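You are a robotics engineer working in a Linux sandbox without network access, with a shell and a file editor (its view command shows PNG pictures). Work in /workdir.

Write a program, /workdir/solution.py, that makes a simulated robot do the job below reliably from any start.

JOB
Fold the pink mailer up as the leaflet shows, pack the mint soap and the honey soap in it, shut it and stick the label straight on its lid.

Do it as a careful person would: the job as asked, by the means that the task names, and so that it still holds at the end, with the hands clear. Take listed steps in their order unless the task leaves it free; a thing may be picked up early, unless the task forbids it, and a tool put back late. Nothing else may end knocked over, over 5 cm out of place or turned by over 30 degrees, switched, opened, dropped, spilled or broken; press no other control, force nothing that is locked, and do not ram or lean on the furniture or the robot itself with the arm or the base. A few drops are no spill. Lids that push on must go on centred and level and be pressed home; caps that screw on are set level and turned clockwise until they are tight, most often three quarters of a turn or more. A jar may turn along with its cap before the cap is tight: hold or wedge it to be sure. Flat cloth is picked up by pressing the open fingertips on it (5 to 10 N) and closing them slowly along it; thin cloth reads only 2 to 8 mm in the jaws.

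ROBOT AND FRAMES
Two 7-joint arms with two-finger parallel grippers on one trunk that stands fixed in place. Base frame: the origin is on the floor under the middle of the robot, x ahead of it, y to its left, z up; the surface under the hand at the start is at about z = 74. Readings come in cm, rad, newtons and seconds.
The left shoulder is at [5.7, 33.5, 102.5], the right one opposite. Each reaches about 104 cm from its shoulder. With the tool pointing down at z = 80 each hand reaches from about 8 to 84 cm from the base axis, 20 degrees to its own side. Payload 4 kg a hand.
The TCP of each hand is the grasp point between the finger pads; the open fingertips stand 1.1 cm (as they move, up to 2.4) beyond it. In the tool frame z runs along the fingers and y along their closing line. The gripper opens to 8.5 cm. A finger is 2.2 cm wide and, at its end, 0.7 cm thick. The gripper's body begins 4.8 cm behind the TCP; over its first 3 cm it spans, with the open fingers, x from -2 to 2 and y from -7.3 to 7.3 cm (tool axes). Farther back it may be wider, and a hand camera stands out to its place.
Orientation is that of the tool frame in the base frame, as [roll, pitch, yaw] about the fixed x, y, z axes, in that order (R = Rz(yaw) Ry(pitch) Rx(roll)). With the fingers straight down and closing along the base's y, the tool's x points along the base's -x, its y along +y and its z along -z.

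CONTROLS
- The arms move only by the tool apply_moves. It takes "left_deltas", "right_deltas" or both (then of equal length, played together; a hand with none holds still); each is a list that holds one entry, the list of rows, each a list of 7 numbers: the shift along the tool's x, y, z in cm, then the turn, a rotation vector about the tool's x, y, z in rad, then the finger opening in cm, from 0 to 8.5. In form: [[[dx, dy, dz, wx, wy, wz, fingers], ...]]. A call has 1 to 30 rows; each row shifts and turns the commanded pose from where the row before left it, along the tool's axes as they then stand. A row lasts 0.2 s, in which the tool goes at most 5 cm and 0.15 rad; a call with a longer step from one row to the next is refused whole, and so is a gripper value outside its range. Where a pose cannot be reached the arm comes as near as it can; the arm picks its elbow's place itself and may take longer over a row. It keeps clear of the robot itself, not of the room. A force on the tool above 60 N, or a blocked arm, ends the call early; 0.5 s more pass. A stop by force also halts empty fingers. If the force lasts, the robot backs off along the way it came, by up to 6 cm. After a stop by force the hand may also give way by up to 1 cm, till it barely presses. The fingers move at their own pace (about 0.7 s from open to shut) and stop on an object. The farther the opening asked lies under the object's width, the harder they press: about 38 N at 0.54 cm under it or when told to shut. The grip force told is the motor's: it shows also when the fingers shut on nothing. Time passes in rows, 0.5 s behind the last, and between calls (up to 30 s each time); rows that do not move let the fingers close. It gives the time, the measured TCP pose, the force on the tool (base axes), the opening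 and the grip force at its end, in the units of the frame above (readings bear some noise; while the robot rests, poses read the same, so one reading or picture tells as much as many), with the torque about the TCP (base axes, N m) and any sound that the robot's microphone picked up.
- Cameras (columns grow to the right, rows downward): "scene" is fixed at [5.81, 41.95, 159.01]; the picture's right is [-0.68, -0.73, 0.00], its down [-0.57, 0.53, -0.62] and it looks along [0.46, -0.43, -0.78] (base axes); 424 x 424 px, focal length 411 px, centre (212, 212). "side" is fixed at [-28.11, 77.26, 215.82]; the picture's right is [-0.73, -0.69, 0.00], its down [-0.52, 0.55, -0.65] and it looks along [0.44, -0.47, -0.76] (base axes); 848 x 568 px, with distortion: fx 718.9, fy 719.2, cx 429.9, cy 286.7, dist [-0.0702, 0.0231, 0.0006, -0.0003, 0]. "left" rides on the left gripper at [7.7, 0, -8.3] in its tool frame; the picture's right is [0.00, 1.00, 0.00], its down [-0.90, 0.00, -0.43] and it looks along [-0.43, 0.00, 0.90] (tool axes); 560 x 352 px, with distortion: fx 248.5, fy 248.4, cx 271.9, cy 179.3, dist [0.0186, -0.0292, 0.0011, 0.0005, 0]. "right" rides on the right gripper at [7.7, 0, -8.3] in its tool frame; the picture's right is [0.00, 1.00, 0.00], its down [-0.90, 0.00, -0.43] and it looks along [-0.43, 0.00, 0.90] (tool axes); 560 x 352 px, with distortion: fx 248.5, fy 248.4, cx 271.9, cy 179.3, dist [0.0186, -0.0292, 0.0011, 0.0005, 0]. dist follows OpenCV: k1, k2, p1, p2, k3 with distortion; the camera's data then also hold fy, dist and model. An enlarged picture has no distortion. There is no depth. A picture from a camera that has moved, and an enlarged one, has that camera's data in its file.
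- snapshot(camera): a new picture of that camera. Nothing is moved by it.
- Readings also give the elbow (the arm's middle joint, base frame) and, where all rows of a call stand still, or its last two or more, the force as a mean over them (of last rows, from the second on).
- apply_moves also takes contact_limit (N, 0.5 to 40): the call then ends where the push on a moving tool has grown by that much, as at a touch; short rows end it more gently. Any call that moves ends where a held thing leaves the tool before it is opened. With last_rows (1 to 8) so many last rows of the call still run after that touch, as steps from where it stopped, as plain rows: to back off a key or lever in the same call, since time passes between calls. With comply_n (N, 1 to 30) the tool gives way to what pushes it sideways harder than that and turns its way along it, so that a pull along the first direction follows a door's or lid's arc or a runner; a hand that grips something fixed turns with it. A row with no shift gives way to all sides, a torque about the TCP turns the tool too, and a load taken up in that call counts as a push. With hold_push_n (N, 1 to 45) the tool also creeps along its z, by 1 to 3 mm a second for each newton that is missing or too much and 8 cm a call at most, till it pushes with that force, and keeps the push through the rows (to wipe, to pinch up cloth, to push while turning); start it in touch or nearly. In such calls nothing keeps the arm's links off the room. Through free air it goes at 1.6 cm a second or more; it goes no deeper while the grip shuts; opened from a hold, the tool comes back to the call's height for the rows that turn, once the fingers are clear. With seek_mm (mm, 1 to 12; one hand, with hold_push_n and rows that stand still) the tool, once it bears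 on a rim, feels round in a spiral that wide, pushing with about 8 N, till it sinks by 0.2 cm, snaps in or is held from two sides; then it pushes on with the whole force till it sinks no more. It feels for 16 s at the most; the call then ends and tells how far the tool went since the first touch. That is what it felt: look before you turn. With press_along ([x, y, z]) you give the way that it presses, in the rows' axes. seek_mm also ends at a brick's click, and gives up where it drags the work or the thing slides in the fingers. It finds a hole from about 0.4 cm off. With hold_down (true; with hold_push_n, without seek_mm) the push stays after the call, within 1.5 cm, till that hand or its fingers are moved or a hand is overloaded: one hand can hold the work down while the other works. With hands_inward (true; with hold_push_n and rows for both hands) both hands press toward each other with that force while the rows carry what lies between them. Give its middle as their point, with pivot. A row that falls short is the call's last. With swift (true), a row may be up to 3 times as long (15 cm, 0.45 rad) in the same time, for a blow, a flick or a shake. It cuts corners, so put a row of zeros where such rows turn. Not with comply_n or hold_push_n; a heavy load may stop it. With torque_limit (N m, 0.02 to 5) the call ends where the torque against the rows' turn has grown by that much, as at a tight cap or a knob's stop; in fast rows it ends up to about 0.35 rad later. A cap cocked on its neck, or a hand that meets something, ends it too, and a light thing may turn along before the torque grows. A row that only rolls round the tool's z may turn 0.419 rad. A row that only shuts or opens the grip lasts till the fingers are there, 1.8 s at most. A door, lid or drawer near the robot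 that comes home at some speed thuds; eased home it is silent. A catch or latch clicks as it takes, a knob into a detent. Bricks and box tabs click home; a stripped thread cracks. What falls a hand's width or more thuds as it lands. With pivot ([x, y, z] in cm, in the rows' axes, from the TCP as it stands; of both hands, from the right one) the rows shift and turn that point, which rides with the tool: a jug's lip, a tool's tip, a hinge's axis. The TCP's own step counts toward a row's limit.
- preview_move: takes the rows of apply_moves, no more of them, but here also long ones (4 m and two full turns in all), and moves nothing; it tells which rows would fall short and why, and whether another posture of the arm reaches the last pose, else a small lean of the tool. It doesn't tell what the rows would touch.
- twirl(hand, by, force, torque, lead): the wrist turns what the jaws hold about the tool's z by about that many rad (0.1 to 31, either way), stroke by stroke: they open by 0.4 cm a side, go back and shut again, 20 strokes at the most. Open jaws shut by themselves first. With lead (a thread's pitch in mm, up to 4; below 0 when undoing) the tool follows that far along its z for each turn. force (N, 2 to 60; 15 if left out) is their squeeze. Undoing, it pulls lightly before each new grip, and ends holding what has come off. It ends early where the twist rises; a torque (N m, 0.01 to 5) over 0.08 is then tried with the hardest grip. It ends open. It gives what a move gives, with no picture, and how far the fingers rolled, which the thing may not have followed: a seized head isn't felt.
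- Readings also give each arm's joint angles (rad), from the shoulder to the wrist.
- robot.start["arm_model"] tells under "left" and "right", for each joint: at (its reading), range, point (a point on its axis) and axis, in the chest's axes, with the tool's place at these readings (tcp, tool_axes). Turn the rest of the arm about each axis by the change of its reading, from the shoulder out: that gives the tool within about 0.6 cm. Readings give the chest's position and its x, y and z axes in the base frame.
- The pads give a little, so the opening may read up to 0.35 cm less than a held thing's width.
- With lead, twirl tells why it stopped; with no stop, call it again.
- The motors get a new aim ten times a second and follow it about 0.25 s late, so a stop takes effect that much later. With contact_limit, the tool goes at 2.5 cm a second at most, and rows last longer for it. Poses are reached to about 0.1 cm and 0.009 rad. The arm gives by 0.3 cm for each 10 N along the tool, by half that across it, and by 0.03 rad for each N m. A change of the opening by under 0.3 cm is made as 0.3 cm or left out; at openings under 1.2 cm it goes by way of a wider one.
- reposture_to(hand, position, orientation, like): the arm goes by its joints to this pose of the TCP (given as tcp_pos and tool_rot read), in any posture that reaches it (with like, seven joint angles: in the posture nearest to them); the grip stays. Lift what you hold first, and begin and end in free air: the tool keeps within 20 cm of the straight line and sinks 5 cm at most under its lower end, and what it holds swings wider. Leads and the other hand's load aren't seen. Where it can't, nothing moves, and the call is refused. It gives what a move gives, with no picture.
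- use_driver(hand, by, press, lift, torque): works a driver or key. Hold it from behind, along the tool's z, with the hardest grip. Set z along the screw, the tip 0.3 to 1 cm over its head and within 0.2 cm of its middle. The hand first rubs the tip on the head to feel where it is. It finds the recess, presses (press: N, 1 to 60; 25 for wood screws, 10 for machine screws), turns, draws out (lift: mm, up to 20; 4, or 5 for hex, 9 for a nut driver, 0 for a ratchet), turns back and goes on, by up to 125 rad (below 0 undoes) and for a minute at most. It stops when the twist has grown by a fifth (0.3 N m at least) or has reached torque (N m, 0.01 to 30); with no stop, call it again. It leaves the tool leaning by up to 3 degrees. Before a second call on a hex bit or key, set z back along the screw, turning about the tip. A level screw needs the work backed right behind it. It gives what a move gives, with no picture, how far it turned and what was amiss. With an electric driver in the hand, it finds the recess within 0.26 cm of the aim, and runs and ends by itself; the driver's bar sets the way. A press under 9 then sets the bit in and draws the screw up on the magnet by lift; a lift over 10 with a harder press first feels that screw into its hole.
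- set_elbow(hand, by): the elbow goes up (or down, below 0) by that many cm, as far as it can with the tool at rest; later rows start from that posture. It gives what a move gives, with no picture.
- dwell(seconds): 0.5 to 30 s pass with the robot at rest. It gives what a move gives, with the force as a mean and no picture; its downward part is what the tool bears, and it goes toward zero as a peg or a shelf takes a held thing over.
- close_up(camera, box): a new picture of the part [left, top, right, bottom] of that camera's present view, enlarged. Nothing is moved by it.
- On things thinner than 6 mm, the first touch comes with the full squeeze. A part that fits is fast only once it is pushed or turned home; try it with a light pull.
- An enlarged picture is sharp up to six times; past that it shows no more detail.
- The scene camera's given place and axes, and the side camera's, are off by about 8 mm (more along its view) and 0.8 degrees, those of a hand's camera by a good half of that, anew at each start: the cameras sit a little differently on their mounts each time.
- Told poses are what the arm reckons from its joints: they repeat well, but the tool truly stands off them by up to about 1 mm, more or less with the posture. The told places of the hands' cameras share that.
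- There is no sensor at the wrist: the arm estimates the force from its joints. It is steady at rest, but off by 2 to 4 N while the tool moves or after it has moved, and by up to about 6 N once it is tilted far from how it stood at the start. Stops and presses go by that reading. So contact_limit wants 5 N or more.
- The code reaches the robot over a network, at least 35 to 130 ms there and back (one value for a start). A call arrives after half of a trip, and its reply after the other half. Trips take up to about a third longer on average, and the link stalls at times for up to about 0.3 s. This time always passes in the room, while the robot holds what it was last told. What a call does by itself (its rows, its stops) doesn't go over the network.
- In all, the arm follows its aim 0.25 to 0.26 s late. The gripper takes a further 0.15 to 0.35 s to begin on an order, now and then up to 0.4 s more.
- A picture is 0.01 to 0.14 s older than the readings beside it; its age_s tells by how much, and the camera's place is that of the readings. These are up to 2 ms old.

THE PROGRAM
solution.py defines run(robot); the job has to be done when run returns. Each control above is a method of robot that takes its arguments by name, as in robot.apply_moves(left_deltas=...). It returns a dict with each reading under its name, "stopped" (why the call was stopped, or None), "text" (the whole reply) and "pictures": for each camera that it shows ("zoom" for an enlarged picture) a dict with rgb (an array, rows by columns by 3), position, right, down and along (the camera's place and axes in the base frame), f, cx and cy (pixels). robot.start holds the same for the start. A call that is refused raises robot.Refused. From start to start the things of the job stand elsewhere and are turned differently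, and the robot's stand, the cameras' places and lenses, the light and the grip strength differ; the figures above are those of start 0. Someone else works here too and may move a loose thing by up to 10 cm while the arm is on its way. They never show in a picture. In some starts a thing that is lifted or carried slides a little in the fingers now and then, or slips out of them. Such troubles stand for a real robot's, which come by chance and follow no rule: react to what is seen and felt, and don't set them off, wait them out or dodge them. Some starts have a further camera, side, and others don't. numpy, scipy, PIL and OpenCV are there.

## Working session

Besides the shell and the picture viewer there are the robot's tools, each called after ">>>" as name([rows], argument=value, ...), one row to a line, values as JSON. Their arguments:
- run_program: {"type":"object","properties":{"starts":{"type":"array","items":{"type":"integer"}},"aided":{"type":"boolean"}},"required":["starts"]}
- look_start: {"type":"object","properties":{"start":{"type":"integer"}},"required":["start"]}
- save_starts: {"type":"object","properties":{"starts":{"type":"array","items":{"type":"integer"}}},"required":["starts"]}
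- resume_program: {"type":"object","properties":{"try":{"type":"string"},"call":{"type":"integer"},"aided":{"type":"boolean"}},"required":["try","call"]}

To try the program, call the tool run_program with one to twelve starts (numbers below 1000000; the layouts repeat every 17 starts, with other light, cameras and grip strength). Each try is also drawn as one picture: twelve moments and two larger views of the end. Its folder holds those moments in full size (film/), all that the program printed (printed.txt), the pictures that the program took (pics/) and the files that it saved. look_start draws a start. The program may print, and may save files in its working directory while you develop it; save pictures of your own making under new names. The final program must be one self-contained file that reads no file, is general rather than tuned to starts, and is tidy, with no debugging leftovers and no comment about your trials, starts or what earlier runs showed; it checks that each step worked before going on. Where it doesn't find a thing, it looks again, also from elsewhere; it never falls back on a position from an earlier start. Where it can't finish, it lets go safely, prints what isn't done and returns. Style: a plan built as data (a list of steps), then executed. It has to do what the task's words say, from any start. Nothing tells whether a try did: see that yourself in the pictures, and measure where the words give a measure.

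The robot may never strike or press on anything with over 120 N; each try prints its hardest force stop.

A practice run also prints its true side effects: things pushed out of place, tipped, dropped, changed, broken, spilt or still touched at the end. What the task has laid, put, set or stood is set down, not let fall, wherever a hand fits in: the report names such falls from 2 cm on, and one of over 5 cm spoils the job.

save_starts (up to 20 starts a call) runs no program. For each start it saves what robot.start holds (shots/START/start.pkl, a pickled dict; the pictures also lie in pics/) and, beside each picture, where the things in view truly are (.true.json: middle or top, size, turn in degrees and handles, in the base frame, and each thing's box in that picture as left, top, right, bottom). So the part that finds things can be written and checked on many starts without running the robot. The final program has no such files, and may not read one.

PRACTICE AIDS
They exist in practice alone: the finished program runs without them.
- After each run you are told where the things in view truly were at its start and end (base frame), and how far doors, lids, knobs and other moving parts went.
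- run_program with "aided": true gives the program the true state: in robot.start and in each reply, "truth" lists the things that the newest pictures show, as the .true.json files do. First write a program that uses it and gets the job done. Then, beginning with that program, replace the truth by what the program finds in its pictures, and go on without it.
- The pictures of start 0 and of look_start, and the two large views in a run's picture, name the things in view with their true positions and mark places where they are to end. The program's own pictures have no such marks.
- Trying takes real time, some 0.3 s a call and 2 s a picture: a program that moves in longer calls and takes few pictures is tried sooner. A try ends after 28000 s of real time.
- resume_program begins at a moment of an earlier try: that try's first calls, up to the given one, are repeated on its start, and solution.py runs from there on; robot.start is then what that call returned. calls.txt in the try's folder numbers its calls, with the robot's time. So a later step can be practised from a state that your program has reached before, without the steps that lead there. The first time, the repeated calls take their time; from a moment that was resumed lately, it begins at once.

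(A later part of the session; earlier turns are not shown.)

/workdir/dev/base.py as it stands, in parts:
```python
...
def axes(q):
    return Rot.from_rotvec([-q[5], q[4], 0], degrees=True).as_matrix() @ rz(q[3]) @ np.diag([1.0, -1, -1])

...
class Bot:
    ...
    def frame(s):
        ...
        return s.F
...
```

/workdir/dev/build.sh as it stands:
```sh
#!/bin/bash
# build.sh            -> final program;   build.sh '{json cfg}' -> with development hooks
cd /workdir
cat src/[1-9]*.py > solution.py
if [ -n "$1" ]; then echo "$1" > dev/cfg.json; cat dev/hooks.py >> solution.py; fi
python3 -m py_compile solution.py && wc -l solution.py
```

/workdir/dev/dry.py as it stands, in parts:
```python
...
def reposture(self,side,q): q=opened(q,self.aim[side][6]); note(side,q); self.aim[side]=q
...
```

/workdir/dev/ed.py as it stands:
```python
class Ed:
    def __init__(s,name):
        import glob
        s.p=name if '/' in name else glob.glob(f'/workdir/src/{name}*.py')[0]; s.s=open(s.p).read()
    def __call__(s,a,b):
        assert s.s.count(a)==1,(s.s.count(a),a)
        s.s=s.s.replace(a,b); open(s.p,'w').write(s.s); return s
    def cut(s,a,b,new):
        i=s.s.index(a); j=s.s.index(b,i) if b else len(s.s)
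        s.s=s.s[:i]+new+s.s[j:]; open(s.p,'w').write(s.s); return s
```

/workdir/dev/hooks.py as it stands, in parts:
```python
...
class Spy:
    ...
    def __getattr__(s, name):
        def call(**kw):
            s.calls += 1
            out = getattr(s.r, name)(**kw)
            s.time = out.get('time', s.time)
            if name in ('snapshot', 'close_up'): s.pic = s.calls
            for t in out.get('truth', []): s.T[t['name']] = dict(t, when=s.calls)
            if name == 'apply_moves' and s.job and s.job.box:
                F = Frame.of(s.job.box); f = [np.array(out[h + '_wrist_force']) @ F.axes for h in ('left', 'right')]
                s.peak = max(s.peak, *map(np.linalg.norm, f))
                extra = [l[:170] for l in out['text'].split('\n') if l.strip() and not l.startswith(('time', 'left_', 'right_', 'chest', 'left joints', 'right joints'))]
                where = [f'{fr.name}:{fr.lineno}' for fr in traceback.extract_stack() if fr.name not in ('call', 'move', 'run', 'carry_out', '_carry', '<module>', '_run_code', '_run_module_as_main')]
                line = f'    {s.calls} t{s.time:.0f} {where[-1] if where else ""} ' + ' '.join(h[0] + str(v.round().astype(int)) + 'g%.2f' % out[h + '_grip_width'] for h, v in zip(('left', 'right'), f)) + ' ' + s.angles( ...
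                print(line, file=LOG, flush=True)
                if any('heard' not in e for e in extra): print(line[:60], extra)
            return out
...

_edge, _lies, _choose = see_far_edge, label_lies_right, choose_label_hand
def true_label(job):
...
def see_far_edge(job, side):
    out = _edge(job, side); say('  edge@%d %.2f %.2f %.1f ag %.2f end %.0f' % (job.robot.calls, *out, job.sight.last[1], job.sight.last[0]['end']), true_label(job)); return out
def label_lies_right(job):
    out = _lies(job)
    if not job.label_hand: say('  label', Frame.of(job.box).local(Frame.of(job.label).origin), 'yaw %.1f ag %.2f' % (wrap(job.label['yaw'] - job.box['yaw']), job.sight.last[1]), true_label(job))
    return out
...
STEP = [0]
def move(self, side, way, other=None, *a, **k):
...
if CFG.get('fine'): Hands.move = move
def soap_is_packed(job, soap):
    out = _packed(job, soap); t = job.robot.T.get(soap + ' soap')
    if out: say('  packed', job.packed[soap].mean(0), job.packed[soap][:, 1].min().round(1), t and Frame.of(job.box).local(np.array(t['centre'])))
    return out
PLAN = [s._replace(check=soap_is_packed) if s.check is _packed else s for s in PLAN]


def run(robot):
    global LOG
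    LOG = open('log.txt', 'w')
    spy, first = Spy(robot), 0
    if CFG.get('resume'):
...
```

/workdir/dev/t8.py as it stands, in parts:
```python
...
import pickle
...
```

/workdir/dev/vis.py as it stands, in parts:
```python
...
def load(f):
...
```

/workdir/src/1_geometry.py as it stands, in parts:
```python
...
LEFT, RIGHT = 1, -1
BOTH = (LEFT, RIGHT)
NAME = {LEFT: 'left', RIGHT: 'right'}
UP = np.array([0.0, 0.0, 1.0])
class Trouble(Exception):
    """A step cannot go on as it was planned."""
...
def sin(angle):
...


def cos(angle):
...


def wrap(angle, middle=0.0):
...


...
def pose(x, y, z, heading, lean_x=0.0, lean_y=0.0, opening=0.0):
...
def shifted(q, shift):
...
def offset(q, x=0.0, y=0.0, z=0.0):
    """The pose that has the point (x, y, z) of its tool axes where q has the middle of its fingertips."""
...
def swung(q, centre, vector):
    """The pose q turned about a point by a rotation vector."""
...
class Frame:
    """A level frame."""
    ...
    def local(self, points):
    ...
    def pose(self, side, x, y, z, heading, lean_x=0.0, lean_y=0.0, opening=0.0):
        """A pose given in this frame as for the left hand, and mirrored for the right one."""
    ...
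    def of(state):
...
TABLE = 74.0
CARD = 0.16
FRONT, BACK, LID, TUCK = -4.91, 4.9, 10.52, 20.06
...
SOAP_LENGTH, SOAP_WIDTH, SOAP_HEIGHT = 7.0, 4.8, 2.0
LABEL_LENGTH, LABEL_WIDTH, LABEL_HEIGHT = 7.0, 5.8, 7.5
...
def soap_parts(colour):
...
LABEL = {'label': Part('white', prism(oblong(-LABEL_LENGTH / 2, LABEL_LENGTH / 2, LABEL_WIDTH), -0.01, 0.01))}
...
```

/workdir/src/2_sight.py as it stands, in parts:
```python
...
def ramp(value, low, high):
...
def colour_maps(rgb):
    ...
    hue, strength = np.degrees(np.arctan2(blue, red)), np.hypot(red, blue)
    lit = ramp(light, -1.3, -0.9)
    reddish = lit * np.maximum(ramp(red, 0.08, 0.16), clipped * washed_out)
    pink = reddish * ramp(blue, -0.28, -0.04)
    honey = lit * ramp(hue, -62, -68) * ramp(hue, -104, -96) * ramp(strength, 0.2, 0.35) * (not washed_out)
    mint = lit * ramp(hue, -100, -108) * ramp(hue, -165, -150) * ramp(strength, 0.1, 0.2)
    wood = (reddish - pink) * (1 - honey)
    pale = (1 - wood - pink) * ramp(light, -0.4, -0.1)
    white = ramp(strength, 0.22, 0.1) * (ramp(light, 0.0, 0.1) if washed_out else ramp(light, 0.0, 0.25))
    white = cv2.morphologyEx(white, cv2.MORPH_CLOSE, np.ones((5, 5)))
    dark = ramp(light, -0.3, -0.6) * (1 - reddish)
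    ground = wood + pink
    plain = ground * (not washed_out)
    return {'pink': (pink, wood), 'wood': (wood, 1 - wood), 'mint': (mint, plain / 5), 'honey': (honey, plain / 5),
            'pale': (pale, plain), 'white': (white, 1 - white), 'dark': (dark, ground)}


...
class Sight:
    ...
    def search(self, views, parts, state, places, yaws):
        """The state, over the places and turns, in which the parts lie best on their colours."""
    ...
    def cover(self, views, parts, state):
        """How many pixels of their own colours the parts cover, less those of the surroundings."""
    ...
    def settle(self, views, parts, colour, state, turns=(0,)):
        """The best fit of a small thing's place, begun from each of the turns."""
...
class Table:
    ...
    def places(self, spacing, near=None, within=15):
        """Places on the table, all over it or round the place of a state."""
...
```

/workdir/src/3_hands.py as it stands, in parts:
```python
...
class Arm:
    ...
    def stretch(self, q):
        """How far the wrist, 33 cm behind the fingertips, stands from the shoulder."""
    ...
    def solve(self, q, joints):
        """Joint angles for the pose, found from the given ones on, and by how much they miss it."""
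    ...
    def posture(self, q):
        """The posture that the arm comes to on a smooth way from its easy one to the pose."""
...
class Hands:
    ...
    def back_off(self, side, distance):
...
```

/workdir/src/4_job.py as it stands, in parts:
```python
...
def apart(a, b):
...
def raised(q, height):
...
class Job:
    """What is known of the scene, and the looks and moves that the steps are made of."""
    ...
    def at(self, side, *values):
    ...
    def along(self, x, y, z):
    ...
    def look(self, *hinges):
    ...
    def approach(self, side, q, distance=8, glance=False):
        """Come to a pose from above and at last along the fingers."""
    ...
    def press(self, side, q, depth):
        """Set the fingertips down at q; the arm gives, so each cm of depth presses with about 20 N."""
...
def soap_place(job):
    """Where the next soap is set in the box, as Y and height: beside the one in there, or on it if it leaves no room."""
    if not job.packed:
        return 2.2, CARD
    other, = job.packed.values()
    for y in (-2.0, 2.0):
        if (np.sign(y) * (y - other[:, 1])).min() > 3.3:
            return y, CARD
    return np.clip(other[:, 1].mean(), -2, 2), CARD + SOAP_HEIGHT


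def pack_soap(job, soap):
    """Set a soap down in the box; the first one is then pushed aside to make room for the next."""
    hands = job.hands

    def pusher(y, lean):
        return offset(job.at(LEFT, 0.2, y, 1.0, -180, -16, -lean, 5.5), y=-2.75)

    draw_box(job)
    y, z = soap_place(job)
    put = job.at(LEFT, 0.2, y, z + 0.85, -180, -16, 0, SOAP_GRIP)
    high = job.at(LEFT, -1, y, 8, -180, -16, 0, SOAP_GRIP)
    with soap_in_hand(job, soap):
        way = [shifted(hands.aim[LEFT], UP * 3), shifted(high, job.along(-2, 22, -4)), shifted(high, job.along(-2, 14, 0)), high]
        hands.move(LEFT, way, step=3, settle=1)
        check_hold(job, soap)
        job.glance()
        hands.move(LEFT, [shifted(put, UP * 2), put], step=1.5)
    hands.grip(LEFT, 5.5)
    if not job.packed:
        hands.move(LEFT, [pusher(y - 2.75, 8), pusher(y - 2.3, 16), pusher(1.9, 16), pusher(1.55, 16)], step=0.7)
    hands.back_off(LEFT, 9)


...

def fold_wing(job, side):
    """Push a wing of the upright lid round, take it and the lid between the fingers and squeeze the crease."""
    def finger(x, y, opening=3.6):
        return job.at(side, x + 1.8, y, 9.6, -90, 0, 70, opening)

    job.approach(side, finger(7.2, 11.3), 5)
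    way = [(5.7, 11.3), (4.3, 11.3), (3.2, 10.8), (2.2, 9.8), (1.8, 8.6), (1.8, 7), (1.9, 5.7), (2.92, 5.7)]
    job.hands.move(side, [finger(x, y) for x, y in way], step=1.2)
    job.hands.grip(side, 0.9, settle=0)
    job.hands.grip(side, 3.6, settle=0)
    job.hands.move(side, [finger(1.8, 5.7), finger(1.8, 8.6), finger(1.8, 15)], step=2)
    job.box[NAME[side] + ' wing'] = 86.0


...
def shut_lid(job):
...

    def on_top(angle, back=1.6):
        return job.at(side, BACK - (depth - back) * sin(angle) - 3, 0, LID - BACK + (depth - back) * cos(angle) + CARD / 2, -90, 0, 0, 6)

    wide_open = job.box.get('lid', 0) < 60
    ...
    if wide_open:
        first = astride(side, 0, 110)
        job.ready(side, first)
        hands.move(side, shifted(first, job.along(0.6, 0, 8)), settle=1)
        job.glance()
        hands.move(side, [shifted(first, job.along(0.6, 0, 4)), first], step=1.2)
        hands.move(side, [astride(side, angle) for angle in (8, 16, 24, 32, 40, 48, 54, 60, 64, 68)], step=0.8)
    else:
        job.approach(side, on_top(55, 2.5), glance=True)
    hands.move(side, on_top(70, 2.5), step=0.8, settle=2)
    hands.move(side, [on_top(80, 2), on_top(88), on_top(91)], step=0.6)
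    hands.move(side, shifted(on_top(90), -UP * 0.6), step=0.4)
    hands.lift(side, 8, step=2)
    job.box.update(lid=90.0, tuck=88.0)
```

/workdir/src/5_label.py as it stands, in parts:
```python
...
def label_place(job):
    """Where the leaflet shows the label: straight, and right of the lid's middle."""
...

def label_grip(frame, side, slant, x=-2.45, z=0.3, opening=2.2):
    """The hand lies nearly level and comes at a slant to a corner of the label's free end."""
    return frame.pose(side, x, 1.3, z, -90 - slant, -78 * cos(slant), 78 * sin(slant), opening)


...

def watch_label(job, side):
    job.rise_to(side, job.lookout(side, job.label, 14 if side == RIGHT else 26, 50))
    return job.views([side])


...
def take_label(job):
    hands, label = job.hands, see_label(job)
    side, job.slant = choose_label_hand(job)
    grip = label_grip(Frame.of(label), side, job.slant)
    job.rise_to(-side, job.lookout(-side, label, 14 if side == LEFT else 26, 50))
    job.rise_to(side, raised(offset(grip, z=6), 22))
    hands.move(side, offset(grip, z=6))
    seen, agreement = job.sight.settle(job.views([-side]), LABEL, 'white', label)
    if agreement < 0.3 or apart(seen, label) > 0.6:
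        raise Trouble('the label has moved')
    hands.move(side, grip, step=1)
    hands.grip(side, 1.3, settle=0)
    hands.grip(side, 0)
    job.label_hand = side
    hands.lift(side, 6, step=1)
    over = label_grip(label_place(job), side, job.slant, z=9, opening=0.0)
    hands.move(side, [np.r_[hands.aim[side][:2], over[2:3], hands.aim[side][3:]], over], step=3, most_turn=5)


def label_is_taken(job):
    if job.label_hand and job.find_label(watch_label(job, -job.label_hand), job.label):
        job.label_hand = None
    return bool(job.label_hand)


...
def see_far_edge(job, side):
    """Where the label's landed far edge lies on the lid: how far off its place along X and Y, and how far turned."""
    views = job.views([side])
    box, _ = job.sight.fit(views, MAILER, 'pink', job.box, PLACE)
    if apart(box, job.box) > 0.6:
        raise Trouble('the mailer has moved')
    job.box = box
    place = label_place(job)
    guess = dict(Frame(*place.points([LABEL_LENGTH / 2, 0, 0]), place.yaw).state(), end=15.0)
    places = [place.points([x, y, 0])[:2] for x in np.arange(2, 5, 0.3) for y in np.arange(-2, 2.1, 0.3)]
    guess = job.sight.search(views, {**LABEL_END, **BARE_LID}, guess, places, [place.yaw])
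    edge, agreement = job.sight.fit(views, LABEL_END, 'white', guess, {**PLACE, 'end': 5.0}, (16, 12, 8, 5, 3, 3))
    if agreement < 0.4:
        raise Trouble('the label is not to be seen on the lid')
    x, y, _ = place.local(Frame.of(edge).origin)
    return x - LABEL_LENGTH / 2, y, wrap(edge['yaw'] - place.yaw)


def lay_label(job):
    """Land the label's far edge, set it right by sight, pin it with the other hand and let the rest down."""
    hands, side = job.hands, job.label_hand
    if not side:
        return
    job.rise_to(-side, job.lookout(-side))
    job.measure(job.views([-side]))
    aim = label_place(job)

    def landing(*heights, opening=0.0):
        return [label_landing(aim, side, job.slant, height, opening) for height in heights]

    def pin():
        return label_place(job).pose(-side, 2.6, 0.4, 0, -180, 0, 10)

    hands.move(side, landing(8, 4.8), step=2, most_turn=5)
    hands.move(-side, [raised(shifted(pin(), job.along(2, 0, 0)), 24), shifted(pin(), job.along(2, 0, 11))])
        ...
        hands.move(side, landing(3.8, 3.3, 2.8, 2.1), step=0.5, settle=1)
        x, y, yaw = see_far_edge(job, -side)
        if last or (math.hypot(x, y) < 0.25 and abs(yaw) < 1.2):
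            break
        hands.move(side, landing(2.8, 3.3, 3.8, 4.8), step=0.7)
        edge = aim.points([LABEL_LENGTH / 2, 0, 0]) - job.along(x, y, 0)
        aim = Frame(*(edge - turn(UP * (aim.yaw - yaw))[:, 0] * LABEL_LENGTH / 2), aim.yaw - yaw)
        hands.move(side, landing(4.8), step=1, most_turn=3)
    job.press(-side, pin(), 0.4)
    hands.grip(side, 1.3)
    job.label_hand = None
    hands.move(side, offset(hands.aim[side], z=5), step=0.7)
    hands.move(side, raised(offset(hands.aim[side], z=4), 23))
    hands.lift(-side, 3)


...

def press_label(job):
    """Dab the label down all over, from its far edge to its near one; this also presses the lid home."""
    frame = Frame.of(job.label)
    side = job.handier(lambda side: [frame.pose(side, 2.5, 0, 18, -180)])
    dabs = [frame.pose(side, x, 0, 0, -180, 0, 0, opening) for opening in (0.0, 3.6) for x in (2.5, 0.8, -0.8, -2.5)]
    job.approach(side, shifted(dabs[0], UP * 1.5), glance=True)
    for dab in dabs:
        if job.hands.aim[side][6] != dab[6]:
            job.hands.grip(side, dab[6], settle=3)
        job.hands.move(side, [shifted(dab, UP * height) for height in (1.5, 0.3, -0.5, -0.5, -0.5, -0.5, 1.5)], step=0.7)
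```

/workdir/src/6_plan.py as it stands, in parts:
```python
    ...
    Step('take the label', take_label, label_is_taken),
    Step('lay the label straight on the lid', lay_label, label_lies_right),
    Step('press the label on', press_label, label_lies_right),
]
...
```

View /workdir/pics/m.png

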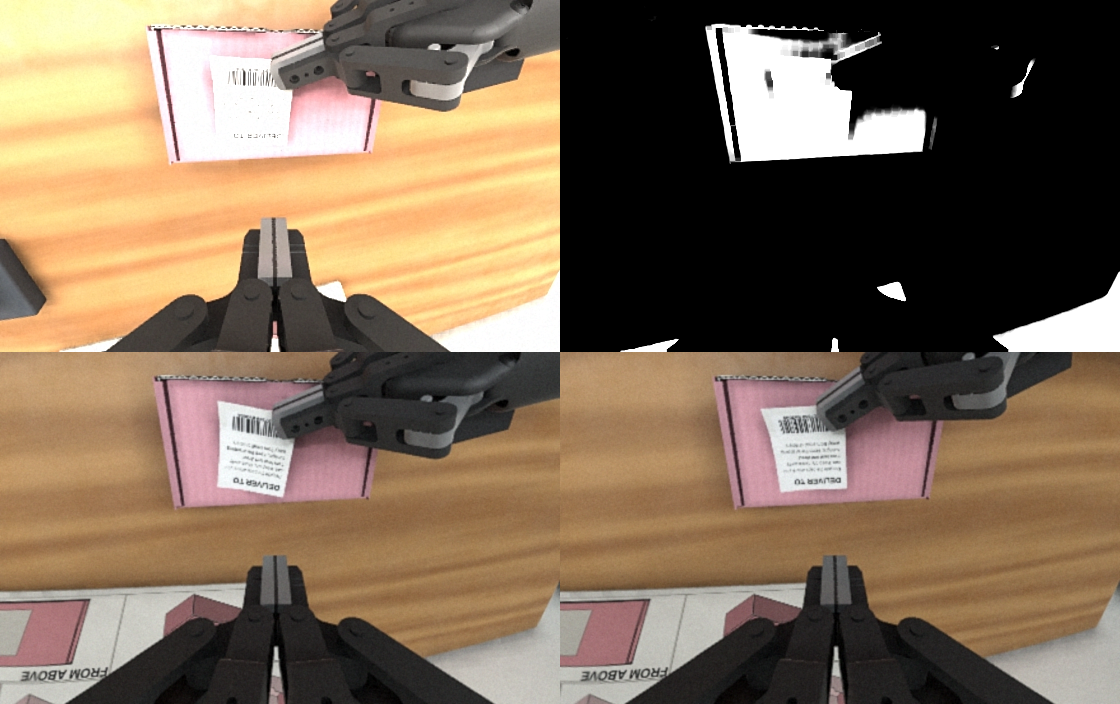

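```bash
cd /workdir; cat > dev/e.py <<'E'
exec(open('/workdir/dev/ed.py').read())
s=Ed('2')
s('''    white = ramp(strength, 0.22, 0.1) * (ramp(light, 0.0, 0.1) if washed_out else ramp(light, 0.0, 0.25))
''','''    white = ramp(smooth.min(2), 245, 251) if washed_out else ramp(strength, 0.22, 0.1) * ramp(light, 0.0, 0.25)
''')
e=Ed('4')
e.cut("    other, = job.packed.values()","def pack_soap",'''    other, = job.packed.values()
    return (-2.0 * np.sign(other), CARD) if abs(other) > 3.6 else (np.clip(other, -2, 2), CARD + SOAP_HEIGHT)


''')
e('''    if not job.packed:
        hands.move(LEFT, [pusher(y - 2.75, 8), pusher(y - 2.3, 16), pusher(1.9, 16), pusher(1.55, 16)], step=0.7)
    hands.back_off(LEFT, 9)
''','''    if not job.packed:
        y = 4.3
        hands.move(LEFT, [pusher(-0.55, 8), pusher(-0.1, 16), pusher(y - 2.4, 16), pusher(y - 2.75, 16)], step=0.7)
    job.packed[soap] = y
    hands.back_off(LEFT, 9)
''')
e.cut("def soap_is_packed(job, soap):","def fold_wing",'''def soap_is_packed(job, soap):
    job.look()
    views, parts, set_at = job.views(), soap_parts(soap), job.packed.pop(soap, None)
    state = job.sight.search(views, parts, {'z': TABLE + soap_place(job)[1]}, job.table.places(0.5, job.box, 9), [job.box['yaw']])
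    x, y, _ = Frame.of(job.box).local(Frame.of(state).origin)
    if abs(x) < 2.5 and abs(y) < 6.5 and job.sight.cover(views, parts, state) > 200:
        job.packed[soap] = set_at or y
    return soap in job.packed


''')
e('''    def on_top(angle, back=1.6):
        return job.at(side, BACK - (depth - back) * sin(angle) - 3, 0, LID - BACK + (depth - back) * cos(angle) + CARD / 2, -90, 0, 0, 6)
''','''    def on_top(angle):
        return job.at(side, BACK - 6.3 * sin(angle) - 2.4, 0, LID - BACK + 6.3 * cos(angle) + CARD / 2, -90, 0, 0, 4.8)
''')
e('''        job.approach(side, on_top(55, 2.5), glance=True)
    hands.move(side, on_top(70, 2.5), step=0.8, settle=2)
    hands.move(side, [on_top(80, 2), on_top(88), on_top(91)], step=0.6)
''','''        job.approach(side, on_top(55), glance=True)
    hands.move(side, on_top(68), step=0.8, most_turn=4, settle=2)
    hands.move(side, [on_top(80), on_top(88), on_top(91)], step=0.5)
''')
l=Ed('5')
l.cut("def label_grip(","def watch_label",'''def label_grip(frame, side, slant, x=-2.55, z=0.3, opening=2.2):
    """The hand lies nearly level and comes at a slant to a corner of the label's free end."""
    return frame.pose(side, x, 1.3, z, -90 - slant, -78 * cos(slant), 78 * sin(slant), opening)


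def label_landing(frame, side, slant, height, twist=0.0):
    """The pose that holds the label's end at a height, sloping down to where its far edge is to lie.

    The twist makes up for a label that sits turned in the fingers.
    """
    q = label_grip(frame, side, slant, LABEL_LENGTH / 2 - math.sqrt(5.9 ** 2 - min(height, 3.8) ** 2), height, 0.0)
    return swung(swung(q, q[:3], UP * twist), q[:3], frame.axes[:, 1] * 28)


def choose_label_hand(job):
    """The hand and the slant with which both the stand and the lid are most easily reached."""
    def ease(choice):
        grip = label_grip(Frame.of(job.label), *choice)
        poses = (grip, raised(offset(grip, z=6), 22), label_landing(label_place(job), *choice, 2.1))
        return min(8, *map(job.hands.arms[choice[0]].ease, poses)) - 0.15 * abs(choice[1] - 68)
    return max(((side, slant) for side in BOTH for slant in (45, 52, 60, 68, 75)), key=ease)


''')
l.cut("    over = label_grip(label_place(job)","def label_is_taken",'''    hands.move(side, raised(hands.aim[side], 19), step=2)
    hands.reposture(side, label_landing(label_place(job), side, job.slant, 13))


''')
l('''    """Where the label's landed far edge lies on the lid: how far off its place along X and Y, and how far turned."""''',
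'''    """How far the label's landed far edge lies off its place, along X and Y, and how far it is turned; None if unclear."""''')
l('''    if agreement < 0.4:
        raise Trouble('the label is not to be seen on the lid')
    x, y, _ = place.local(Frame.of(edge).origin)
    return x - LABEL_LENGTH / 2, y, wrap(edge['yaw'] - place.yaw)
''','''    x, y, _ = place.local(Frame.of(edge).origin)
    return (x - LABEL_LENGTH / 2, y, wrap(edge['yaw'] - place.yaw)) if agreement > 0.5 else None
''')
l.cut("    aim = label_place(job)\n","    job.press(-side, pin(), 0.4)",'''    aim, twist = label_place(job), 0.0

    def landing(*heights):
        return [label_landing(aim, side, job.slant, height, twist) for height in heights]

    def pin():
        return label_place(job).pose(-side, 2.6, 0.4, 0, -180, 0, 10)

    hands.move(side, landing(8, 4.8), step=2, most_turn=5)
    hands.move(-side, [raised(shifted(pin(), job.along(2, 0, 0)), 24), shifted(pin(), job.along(2, 0, 11))])
    for tries_left in (3, 2, 1, 0):
        hands.move(side, landing(3.8, 3.3, 2.8, 2.1), step=0.5, settle=1)
        x, y, yaw = see_far_edge(job, -side) or (0, 0, 0)
        if not tries_left or (math.hypot(x, y) < 0.25 and abs(yaw) < 1.2):
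            break
        hands.move(side, landing(2.8, 3.3, 3.8, 4.8), step=0.7)
        twist -= yaw
        aim.origin -= job.along(x - 1.3 * side * sin(yaw), y - 5.9 * sin(yaw), 0)
        hands.move(side, landing(4.8), step=1, most_turn=3)
''')
l.cut("def label_lies_right(job):","def press_label",'''def label_is_laid(job):
    if job.label_hand:
        return False
    job.look()
    views, place = job.views(), label_place(job).state()
    guess = job.sight.search(views, LABEL, place, job.table.places(0.5, place, 3), [place['yaw']])
    job.label, agreement = job.sight.settle(views, LABEL, 'white', guess, (0, -15, 15))
    return agreement > 0.5


def label_is_straight(job):
    return label_is_laid(job) and apart(job.label, label_place(job).state()) < 1.5 and abs(wrap(job.label['yaw'] - job.box['yaw'])) < 5


''')
p=Ed('6')
p("lay_label, label_lies_right","lay_label, label_is_laid")("press_label, label_lies_right","press_label, label_is_straight")
h=Ed('dev/hooks.py')
h.s=h.s.replace('label_lies_right','label_is_laid'); open(h.p,'w').write(h.s)
h("(job.robot.calls, *out, job.sight.last[1]","(job.robot.calls, *(out or (9, 9, 99)), job.sight.last[1]")
h("job.packed[soap].mean(0), job.packed[soap][:, 1].min().round(1), t and","job.packed[soap], t and")
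h("            if name == 'apply_moves' and s.job and s.job.box:","            if name in ('apply_moves', 'reposture_to') and STEP[0] >= 17 and s.job.label_hand: print('      joints', np.array(out[NAME[s.job.label_hand] + '_joint angles']), file=LOG)\n            if name == 'apply_moves' and s.job and s.job.box:")
E
python3 dev/e.py; python3 dev/t8.py | grep -v '^  ' | sed 's/np.float64//g'; grep -h 'STEP 1[678]' runs/052_start{39,37,12}/log.txt; dev/build.sh '{"resume":["052_start39",16]}'
```

```text
0 [60, -36, 82, -17] -1 (1, 60) [(12.8), (18.9), (2.9)] watch [20, 14]
[[-3.05 -2.2  -3.05  0.03 -3.05 -2.04 -3.05]
 [ 3.05  2.2   3.05  2.53  3.05  2.04  3.05]]
1 [59, -26, 82, 14] 11 (1, 68) [(18.9), (12.1), (3.5)] watch [21, 11]
2 [40, -31, 82, -8] 5 (1, 68) [(14.2), (7.3), (5.9)] watch [15, 10]
3 [31, -18, 82, -34] 16 (1, 68) [(2.2), (1.3), (0.7)] watch [13, 7]
4 [42, -29, 82, 22] 8 (1, 68) [(11.5), (6.7), (6.2)] watch [17, 8]
5 [53, -28, 82, 30] 9 (1, 68) [(15.6), (11.9), (4.0)] watch [17, 12]
6 [58, -24, 82, 25] 14 (1, 60) [(15.6), (11.9), (3.1)] watch [21, 11]
7 [44, -42, 82, -26] -3 (1, 68) [(10.7), (8.6), (6.7)] watch [10, 5]
8 [51, -25, 82, -8] 11 (1, 68) [(17.3), (11.9), (3.5)] watch [17, 11]
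9 [41, -41, 82, 18] -3 (1, 75) [(17.6), (12.8), (10.0)] watch [11, 6]
10 [51, -43, 82, -28] -3 (1, 60) [(10.2), (11.2), (3.5)] watch [10, 4]
11 [30, -29, 82, 20] 8 (-1, 68) [(-1.2), (0.0), (9.2)] watch [10, 3]
12 [59, -35, 82, -2] 1 (1, 68) [(16.3), (20.3), (6.1)] watch [20, 14]
13 [42, -32, 82, 11] 5 (1, 68) [(14.9), (7.9), (6.0)] watch [16, 9]
14 [39, -33, 82, -32] 2 (1, 60) [(15.6), (9.3), (2.4)] watch [14, 8]
15 [36, -31, 82, -10] 4 (1, 68) [(12.9), (5.6), (5.9)] watch [13, 7]
16 [43, -36, 82, 15] 1 (1, 68) [(16.4), (11.8), (6.1)] watch [13, 9]
STEP 16 call 370 t691 shut the lid
STEP 17 call 399 t730 take the label
STEP 18 call 413 t759 lay the label straight on the lid
STEP 16 call 390 t782 shut the lid
STEP 17 call 419 t820 take the label
STEP 18 call 431 t843 lay the label straight on the lid
STEP 16 call 433 t796 shut the lid
STEP 17 call 462 t833 take the label
STEP 18 call 474 t857 lay the label straight on the lid
1632 solution.py
```

```bash
cd /workdir; cat > dev/t11.py <<'E'
exec(open('/workdir/dev/vis.py').read())
import pickle
class R: start=pickle.load(open('/workdir/shots/8/start.pkl','rb'))
job=Job(R); a=job.hands.arms[1]
for y in (-3,5,16):
    job.box=dict(x=47.5,y=y,z=74,yaw=0)
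    for sl in (52,60,68,75,82):
        for h in (2.1,13):
            q=label_landing(label_place(job),1,sl,h); print(y,sl,h,'%.1f %.1f'%(a.ease(q),a.stretch(q)),a.posture(q)[0],end=' | ')
        print()
for lab in ((60,-36,-17),(31,-18,-34),(53,-28,30),(58,-24,25),(51,-43,-28),(39,-33,-32),(30,-29,20)):
    for sl in (52,60,68,75):
        g=label_grip(Frame(lab[0],lab[1],81.5,lab[2]),1,sl)
        print(lab,sl,end=' ')
        for q in (g,raised(offset(g,z=6),22)): print('%.1f %.1f'%(a.ease(q),a.stretch(q)),a.posture(q)[0],end=' | ')
        print()
E
python3 dev/t11.py
```

```text
-3 52 2.1 1.7 27.7 [-0.11  1.11 -0.72  2.4   0.29 -0.96  1.92] | -3 52 13 2.6 28.6 [-0.28  0.79 -0.98  2.36  0.15 -0.61  1.81] | 
-3 60 2.1 4.2 30.2 [-0.3   1.23 -0.82  2.32  0.49 -0.73  1.98] | -3 60 13 4.6 30.6 [-0.47  1.03 -1.17  2.3   0.16 -0.44  2.08] | 
-3 68 2.1 7.6 33.6 [-0.5   1.45 -1.04  2.2   0.51 -0.39  2.21] | -3 68 13 7.4 33.4 [-0.58  1.26 -1.31  2.21 -0.05 -0.22  2.51] | 
-3 75 2.1 9.6 37.0 [-0.61  1.63 -1.18  2.09  0.2  -0.09  2.67] | -3 75 13 5.7 36.4 [-0.62  1.37 -1.34  2.11 -0.25 -0.02  2.83] | 
-3 82 2.1 0.7 40.6 [-0.62  1.67 -1.19  1.97 -0.1   0.15  3.02] | -3 82 13 0.7 39.7 [-0.62  1.4  -1.29  2.   -0.37  0.2   3.02] | 
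5 52 2.1 -0.5 25.5 [-0.44  1.16 -0.77  2.47  0.45 -0.82  2.04] | 5 52 13 0.6 26.6 [-0.68  0.98 -1.25  2.42 -0.04 -0.46  2.26] | 
5 60 2.1 3.0 29.0 [-0.66  1.35 -0.97  2.35  0.47 -0.47  2.24] | 5 60 13 -90.2 29.4 [ 0.09  0.59  0.1   2.36 -1.87  1.13  3.02] | 
5 68 2.1 6.9 32.9 [-0.8   1.55 -1.14  2.22  0.14 -0.13  2.72] | 5 68 13 4.1 32.8 [-0.83  1.28 -1.33  2.23 -0.33 -0.02  2.89] | 
5 75 2.1 0.9 36.7 [-0.82  1.6  -1.15  2.1  -0.09  0.11  3.02] | 5 75 13 0.7 36.1 [-0.83  1.31 -1.28  2.12 -0.39  0.2   3.02] | 
5 82 2.1 0.7 40.5 [-0.81  1.63 -1.15  1.97 -0.05  0.34  3.02] | 5 82 13 0.6 39.6 [-0.81  1.36 -1.25  2.   -0.33  0.4   3.02] | 
16 52 2.1 0.6 26.6 [-1.02  1.35 -1.04  2.43  0.26 -0.32  2.54] | 16 52 13 -92.9 27.6 [-0.51  0.54 -0.28  2.41 -1.68  0.9   3.02] | 
16 60 2.1 4.0 30.8 [-1.1   1.46 -1.11  2.3   0.   -0.02  2.9 ] | 16 60 13 1.0 31.2 [-1.13  1.15 -1.3   2.28 -0.44  0.14  3.01] | 
16 68 2.1 0.7 35.2 [-1.1   1.49 -1.1   2.15 -0.07  0.24  3.02] | 16 68 13 0.7 35.0 [-1.11  1.2  -1.24  2.16 -0.36  0.36  3.02] | 
16 75 2.1 0.6 39.0 [-1.08  1.53 -1.1   2.02 -0.03  0.45  3.02] | 16 75 13 0.5 38.5 [-1.08  1.25 -1.21  2.04 -0.3   0.54  3.02] | 
16 82 2.1 0.4 42.9 [-1.04  1.58 -1.11  1.89  0.01  0.64  3.02] | 16 82 13 0.3 42.0 [-1.03  1.31 -1.19  1.92 -0.25  0.72  3.02] | 
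(60, -36, -17) 52 15.1 55.9 [ 0.32  1.43 -0.81  1.4   0.61 -0.58  2.05] | 21.3 49.0 [ 0.18  1.1  -0.88  1.68  0.44 -0.53  2.06] | 
(60, -36, -17) 60 12.8 58.2 [ 0.2   1.57 -1.05  1.29  1.05 -0.3   1.89] | 18.9 52.1 [ 0.02  1.33 -1.2   1.55  0.55 -0.19  2.28] | 
(60, -36, -17) 68 0.7 61.3 [ 0.14  1.79 -1.46  1.14  0.31  0.17  3.02] | 2.8 56.1 [-0.01  1.46 -1.36  1.38  0.07  0.14  2.94] | 
(60, -36, -17) 75 -1.3 64.4 [ 0.17  1.82 -1.56  0.97  0.38  0.44  3.02] | 0.2 60.1 [ 0.01  1.48 -1.38  1.2   0.03  0.41  3.02] | 
(31, -18, -34) 52 3.7 29.7 [-0.04  1.55 -0.84  2.33  0.68 -0.91  2.64] | -148.4 22.9 [ 0.74  0.72  0.45  2.5  -1.98  1.64  3.02] | 
(31, -18, -34) 60 7.1 33.1 [-0.2   1.64 -1.02  2.22  0.7  -0.49  2.72] | 1.8 27.8 [-0.43  1.36 -1.34  2.38  0.32 -0.29  2.77] | 
(31, -18, -34) 68 2.0 36.9 [-0.29  1.76 -1.19  2.09  0.51 -0.09  2.97] | 1.2 33.0 [-0.47  1.44 -1.42  2.21  0.13  0.04  3.01] | 
(31, -18, -34) 75 0.7 40.5 [-0.3   1.79 -1.27  1.97  0.47  0.16  3.02] | 0.7 37.7 [-0.45  1.47 -1.44  2.06  0.14  0.3   3.02] | 
(53, -28, 30) 52 12.9 52.4 [ 0.92  1.33 -0.63  1.55  2.44  1.53 -0.9 ] | 11.1 47.2 [ 0.92  1.04 -0.78  1.74  2.24  1.6  -0.79] | 
(53, -28, 30) 60 10.8 49.3 [ 0.83  1.32 -0.65  1.67  2.62  1.49 -0.92] | 12.8 43.0 [ 0.8   1.01 -0.81  1.89  2.4   1.53 -0.82] | 
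(53, -28, 30) 68 15.4 46.9 [ 0.71  1.32 -0.67  1.76 -0.32 -1.43  2.23] | 11.9 39.7 [ 0.67  0.99 -0.83  2.01  2.58  1.44 -0.83] | 
(53, -28, 30) 75 17.3 45.5 [ 0.6   1.33 -0.69  1.81 -0.14 -1.35  2.26] | 11.4 37.7 [ 0.6   0.93 -0.75  2.08 -0.39 -1.3   2.23] | 
(58, -24, 25) 52 9.9 48.4 [ 0.72  1.31 -0.63  1.7   2.66  1.47 -0.94] | 13.4 41.9 [ 0.69  0.99 -0.8   1.93  2.43  1.51 -0.84] | 
(58, -24, 25) 60 15.9 46.2 [ 0.61  1.31 -0.65  1.79 -0.28 -1.41  2.21] | 10.8 38.8 [ 0.56  0.98 -0.82  2.04  2.62  1.41 -0.84] | 
(58, -24, 25) 68 17.4 44.9 [ 0.48  1.32 -0.68  1.83 -0.07 -1.31  2.25] | 10.8 36.9 [ 0.46  0.92 -0.74  2.1  -0.31 -1.25  2.2 ] | 
(58, -24, 25) 75 17.2 44.6 [ 0.37  1.34 -0.71  1.84  0.1  -1.18  2.27] | 10.4 36.5 [ 0.32  0.93 -0.76  2.11 -0.1  -1.12  2.19] | 
(51, -43, -28) 52 13.5 57.5 [ 0.4   1.48 -0.9   1.33  0.8  -0.46  1.97] | 20.0 51.0 [ 0.24  1.2  -1.01  1.6   0.55 -0.38  2.1 ] | 
(51, -43, -28) 60 10.3 60.2 [ 0.27  1.79 -1.45  1.2   0.7   0.04  2.61] | 11.1 54.5 [ 0.13  1.43 -1.33  1.45  0.36 -0.01  2.61] | 
(51, -43, -28) 68 -0.1 63.5 [ 0.3   1.81 -1.52  1.02  0.35  0.33  3.02] | 0.6 58.8 [ 0.14  1.47 -1.36  1.26  0.01  0.3   3.02] | 
(51, -43, -28) 75 -5.0 66.8 [ 0.35  1.83 -1.62  0.82  0.4   0.61  3.02] | -1.0 63.0 [ 0.19  1.5  -1.39  1.05  0.05  0.58  3.02] | 
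(39, -33, -32) 52 16.7 43.9 [ 0.27  1.43 -0.87  1.86  0.62 -0.75  2.29] | 11.1 37.1 [ 0.06  1.13 -1.08  2.09  0.41 -0.62  2.32] | 
(39, -33, -32) 60 15.8 46.8 [ 0.13  1.57 -1.06  1.75  0.84 -0.4   2.29] | 9.9 41.0 [-0.07  1.35 -1.31  1.95  0.31 -0.25  2.66] | 
(39, -33, -32) 68 2.1 50.3 [ 0.04  1.78 -1.35  1.62  0.4   0.04  2.97] | 1.0 45.6 [-0.1   1.44 -1.39  1.79  0.05  0.07  3.01] | 
(39, -33, -32) 75 0.5 53.7 [ 0.06  1.8  -1.42  1.48  0.39  0.29  3.02] | 0.6 50.0 [-0.08  1.47 -1.42  1.62  0.09  0.34  3.02] | 
(30, -29, 20) 52 0.9 46.7 [ 1.26  1.33 -0.7   1.77  2.29  1.82 -1.06] | -3.5 42.6 [-0.59 -1.37 -1.73  1.9   0.2   0.12 -0.09] | 
(30, -29, 20) 60 -0.4 43.0 [ 1.19  1.33 -0.7   1.9   2.46  1.81 -1.07] | -6.3 37.7 [-0.6  -1.34 -1.74  2.07 -0.1  -0.19  0.27] | 
(30, -29, 20) 68 0.5 39.7 [ 1.07  1.35 -0.71  2.01 -0.47 -1.8   2.13] | -4.4 33.2 [-0.68 -1.22 -1.84  2.22 -0.17 -0.54  0.47] | 
(30, -29, 20) 75 2.8 37.5 [ 0.96  1.37 -0.73  2.09 -0.28 -1.76  2.21] | -0.4 30.0 [ 1.03  0.93 -0.81  2.33 -0.64 -1.68  2.11] | 
```

```bash
cd /workdir; cat > dev/e.py <<'E'
exec(open('/workdir/dev/ed.py').read())
s=Ed('3')
s('''    EASY = np.array([-0.2, 0.55, -0.8, 1.45, 0.4, 1.3, 2.45])
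''','''    EASY = np.array([-0.2, 0.55, -0.8, 1.45, 0.4, 1.3, 2.45])
    LEVEL = np.array([0.0, 1.3, -0.9, 2.0, 0.2, -0.8, 2.2])
''')
s('''        """The posture that the arm comes to on a smooth way from its easy one to the pose."""''',
'''        """The posture that the arm comes to on a smooth way from its easy one, unless the wrist flips over on that way."""''')
s('''            joints, miss = self.solve(easy + (q - easy) * share, joints)
        return joints, miss
''','''            joints, miss = self.solve(easy + (q - easy) * share, joints)
        return min((joints, miss), self.solve(q, self.LEVEL), key=lambda found: round(found[1] + max(abs(found[0][4]) - 1.6, 0), 1))
''')
l=Ed('5')
l('''- 0.15 * abs(choice[1] - 68)
    return max(((side, slant) for side in BOTH for slant in (45, 52, 60, 68, 75)), key=ease)''','''- 0.1 * abs(choice[1] - 64)
    return max(((side, slant) for side in BOTH for slant in range(52, 77, 4)), key=ease)''')
E
python3 dev/e.py; time python3 dev/t8.py | grep -v '^  ' | sed 's/np.float64//g'; python3 dev/t11.py | sed -n '7p;11p;24,31p;40,43p'; dev/build.sh '{"resume":["052_start39",16]}'
```

```text
0 [60, -36, 82, -17] -1 (1, 64) [(10.3), (10.5), (4.5)] watch [20, 14]
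[[-3.05 -2.2  -3.05  0.03 -3.05 -2.04 -3.05]
 [ 3.05  2.2   3.05  2.53  3.05  2.04  3.05]]
1 [59, -26, 82, 14] 11 (1, 64) [(18.7), (11.9), (4.5)] watch [21, 11]
2 [40, -31, 82, -8] 5 (1, 68) [(14.2), (7.3), (5.9)] watch [15, 10]
3 [31, -18, 82, -34] 16 (1, 64) [(5.5), (4.1), (2.3)] watch [13, 7]
4 [42, -29, 82, 22] 8 (1, 68) [(11.5), (6.7), (6.2)] watch [17, 8]
5 [53, -28, 82, 30] 9 (1, 64) [(15.0), (13.7), (6.2)] watch [17, 12]
6 [58, -24, 82, 25] 14 (1, 64) [(16.7), (11.1), (4.3)] watch [21, 11]
7 [44, -42, 82, -26] -3 (1, 68) [(10.7), (8.6), (6.7)] watch [10, 5]
8 [51, -25, 82, -8] 11 (1, 64) [(16.1), (10.2), (4.5)] watch [17, 11]
9 [41, -41, 82, 18] -3 (1, 72) [(16.9), (11.6), (8.5)] watch [11, 6]
10 [51, -43, 82, -28] -3 (1, 60) [(10.2), (11.2), (3.5)] watch [10, 4]
11 [30, -29, 82, 20] 8 (-1, 64) [(-1.0), (0.1), (7.4)] watch [10, 3]
12 [59, -35, 82, -2] 1 (1, 72) [(15.2), (21.7), (8.1)] watch [20, 14]
13 [42, -32, 82, 11] 5 (1, 68) [(14.9), (7.9), (6.0)] watch [16, 9]
14 [39, -33, 82, -32] 2 (1, 64) [(10.5), (4.4), (4.1)] watch [14, 8]
15 [36, -31, 82, -10] 4 (1, 72) [(13.7), (6.9), (6.2)] watch [13, 7]
16 [43, -36, 82, 15] 1 (1, 72) [(17.8), (11.7), (8.0)] watch [13, 9]
5 60 2.1 3.0 29.0 [-0.66  1.35 -0.97  2.35  0.47 -0.47  2.24] | 5 60 13 3.4 29.4 [-0.74  1.02 -1.17  2.34  0.6  -0.3   1.78] | 
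16 52 2.1 0.6 26.6 [-1.02  1.35 -1.04  2.43  0.26 -0.32  2.54] | 16 52 13 1.6 27.6 [-1.1   1.03 -1.29  2.39  0.61 -0.12  1.84] | 
(53, -28, 30) 52 11.4 52.4 [ 0.87  1.38 -0.74  1.55 -0.63 -1.58  2.31] | 11.0 47.2 [ 0.92  1.04 -0.78  1.74 -0.9  -1.6   2.35] | 
(53, -28, 30) 60 12.9 49.3 [ 0.78  1.36 -0.73  1.67 -0.47 -1.53  2.29] | 12.8 43.0 [ 0.82  1.   -0.78  1.89 -0.75 -1.51  2.3 ] | 
(53, -28, 30) 68 15.4 46.9 [ 0.71  1.32 -0.67  1.76 -0.32 -1.43  2.23] | 13.1 39.7 [ 0.7   0.97 -0.78  2.01 -0.57 -1.42  2.28] | 
(53, -28, 30) 75 17.3 45.5 [ 0.6   1.33 -0.69  1.81 -0.14 -1.35  2.26] | 11.4 37.7 [ 0.6   0.93 -0.75  2.08 -0.39 -1.3   2.23] | 
(58, -24, 25) 52 13.4 48.4 [ 0.68  1.35 -0.71  1.7  -0.44 -1.51  2.27] | 14.0 41.9 [ 0.71  0.98 -0.76  1.93 -0.72 -1.48  2.28] | 
(58, -24, 25) 60 15.9 46.2 [ 0.61  1.31 -0.65  1.79 -0.28 -1.41  2.21] | 12.3 38.8 [ 0.59  0.95 -0.76  2.04 -0.53 -1.39  2.25] | 
(58, -24, 25) 68 17.4 44.9 [ 0.48  1.32 -0.68  1.83 -0.07 -1.31  2.25] | 10.8 36.9 [ 0.46  0.92 -0.74  2.1  -0.31 -1.25  2.2 ] | 
(58, -24, 25) 75 17.2 44.6 [ 0.37  1.34 -0.71  1.84  0.1  -1.18  2.27] | 10.4 36.5 [ 0.32  0.93 -0.76  2.11 -0.1  -1.12  2.19] | 
(30, -29, 20) 52 0.9 46.7 [ 1.2   1.4  -0.81  1.76 -0.76 -1.9   2.16] | -3.5 42.6 [-0.59 -1.37 -1.73  1.9   0.2   0.12 -0.09] | 
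(30, -29, 20) 60 -0.4 43.0 [ 1.12  1.4  -0.81  1.9  -0.6  -1.89  2.18] | -6.3 37.7 [-0.6  -1.34 -1.74  2.07 -0.1  -0.19  0.27] | 
(30, -29, 20) 68 0.5 39.7 [ 1.07  1.35 -0.71  2.01 -0.47 -1.8   2.13] | -4.4 33.2 [-0.68 -1.22 -1.84  2.22 -0.17 -0.54  0.47] | 
(30, -29, 20) 75 2.8 37.5 [ 0.96  1.37 -0.73  2.09 -0.28 -1.76  2.21] | -0.4 30.0 [ 1.03  0.93 -0.81  2.33 -0.64 -1.68  2.11] | 
1633 solution.py
real	0m18.099s
user	0m18.038s
sys	0m0.056s
```

>>> resume_program(try="052_start39", call=370, aided=true)

```text
start 39: the program ran to its end; ended at 958 s after 140 calls; force stops 0; side effects: none; picture: runs/053_start39/film.png
truly, at the start (base frame, cm): pink mailer middle [55.7, 4.8, 74.1], turned -91.0 degrees; mint soap middle [61.2, 30.6, 75.0], turned -138.0 degrees; pink mailer inside top [56.1, 4.8, 74.2], turned -91.0 degrees; honey soap middle [51.7, 29.9, 75.0], turned 7.0 degrees; label middle [53.1, -28.4, 81.5], turned -60.0 degrees; pink mailer left inner wall middle [56.0, 22.7, 74.1], turned to -0.0 degrees (shut 90.0, open 0.0); pink mailer left wall top middle [55.9, 19.7, 74.1], turned to -0.0 degrees (shut 90.0, open 0.0); pink mailer right front ear middle [48.0, -6.0, 74.1], turned to -0.0 degrees (shut 90.0, open 0.0); pink mailer left outer wall middle [55.9, 16.7, 74.1], turned to -0.0 degrees (shut 90.0, open 0.0); pink mailer right inner wall middle [55.4, -13.1, 74.1], turned to -0.0 degrees (shut 90.0, open 0.0); label stand middle [56.1, -26.6, 77.7], turned -60.0 degrees; pink mailer right wall top middle [55.4, -10.1, 74.1], turned to -0.0 degrees (shut 90.0, open 0.0); pink mailer right outer wall middle [55.5, -7.1, 74.1], turned to -0.0 degrees (shut 90.0, open 0.0); pink mailer left front ear middle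 [48.3, 15.9, 74.1], turned to -0.0 degrees (shut 90.0, open 0.0); pink mailer left back ear middle [63.4, 15.7, 74.1], turned to 0.0 degrees (shut 90.0, open 0.0); pink mailer front wall middle [48.0, 4.9, 74.1], turned to 0.0 degrees (shut 90.0, open 0.0)
truly, at the end (base frame, cm): pink mailer middle [50.8, 9.5, 74.1], turned -89.0 degrees; mint soap middle [51.0, 14.0, 75.2], turned 178.0 degrees; pink mailer inside top [51.2, 9.5, 74.2], turned -89.0 degrees; honey soap middle [51.0, 7.4, 75.2], turned 0.0 degrees; label middle [50.5, 6.8, 79.6], turned -83.0 degrees; pink mailer right wall top middle [50.9, 0.6, 79.7], turned to 88.3 degrees (shut 90.0, open 0.0); pink mailer left wall top middle [50.7, 18.3, 79.7], turned to 89.3 degrees (shut 90.0, open 0.0); label stand middle [56.1, -26.6, 77.7], turned -60.0 degrees; pink mailer right outer wall middle [50.9, 0.4, 76.9], turned to 89.5 degrees (shut 90.0, open 0.0); pink mailer right lid wing middle [50.9, 1.2, 77.4], turned to 89.0 degrees (shut 90.0, open 0.0); pink mailer left outer wall middle [50.7, 18.6, 76.9], turned to 89.5 degrees (shut 90.0, open 0.0); pink mailer left lid wing middle [50.8, 17.7, 77.4], turned to 88.9 degrees (shut 90.0, open 0.0); pink mailer right back ear middle [53.6, 0.6, 76.7], turned to 89.4 degrees (shut 90.0, open 0.0); pink mailer left back ear middle [53.5, 18.3, 76.7], turned to 89.4 degrees (shut 90.0, open 0.0); pink mailer right inner wall middle [50.9, 0.9, 77.0], turned to 90.9 degrees (shut 90.0, open 0.0); pink mailer left inner wall middle [50.7, 18.0, 77.0], turned to 89.9 degrees (shut 90.0, open 0.0)
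truly, parts that move: pink mailer left inner wall turns from 90 (shut) to 0 (open) degrees: -0 at the start, -0 to 106.3 on the way, 89.9 at the end; pink mailer left wall top turns from 90 (shut) to 0 (open) degrees: -0 at the start, -0 to 102.5 on the way, 89.3 at the end; pink mailer right front ear turns from 90 (shut) to 0 (open) degrees: -0 at the start, -6.5 to 160.2 on the way, 89.4 at the end; pink mailer left outer wall turns from 90 (shut) to 0 (open) degrees: -0 at the start, -0 to 90.4 on the way, 89.5 at the end; pink mailer right inner wall turns from 90 (shut) to 0 (open) degrees: -0 at the start, -0 to 105.5 on the way, 90.9 at the end; pink mailer right wall top turns from 90 (shut) to 0 (open) degrees: -0 at the start, -0 to 103.3 on the way, 88.3 at the end; pink mailer right outer wall turns from 90 (shut) to 0 (open) degrees: -0 at the start, -0 to 90.4 on the way, 89.5 at the end; pink mailer left front ear turns from 90 (shut) to 0 (open) degrees: -0 at the start, -6.5 to 161.5 on the way, 89.4 at the end
FAILED press the label on
```

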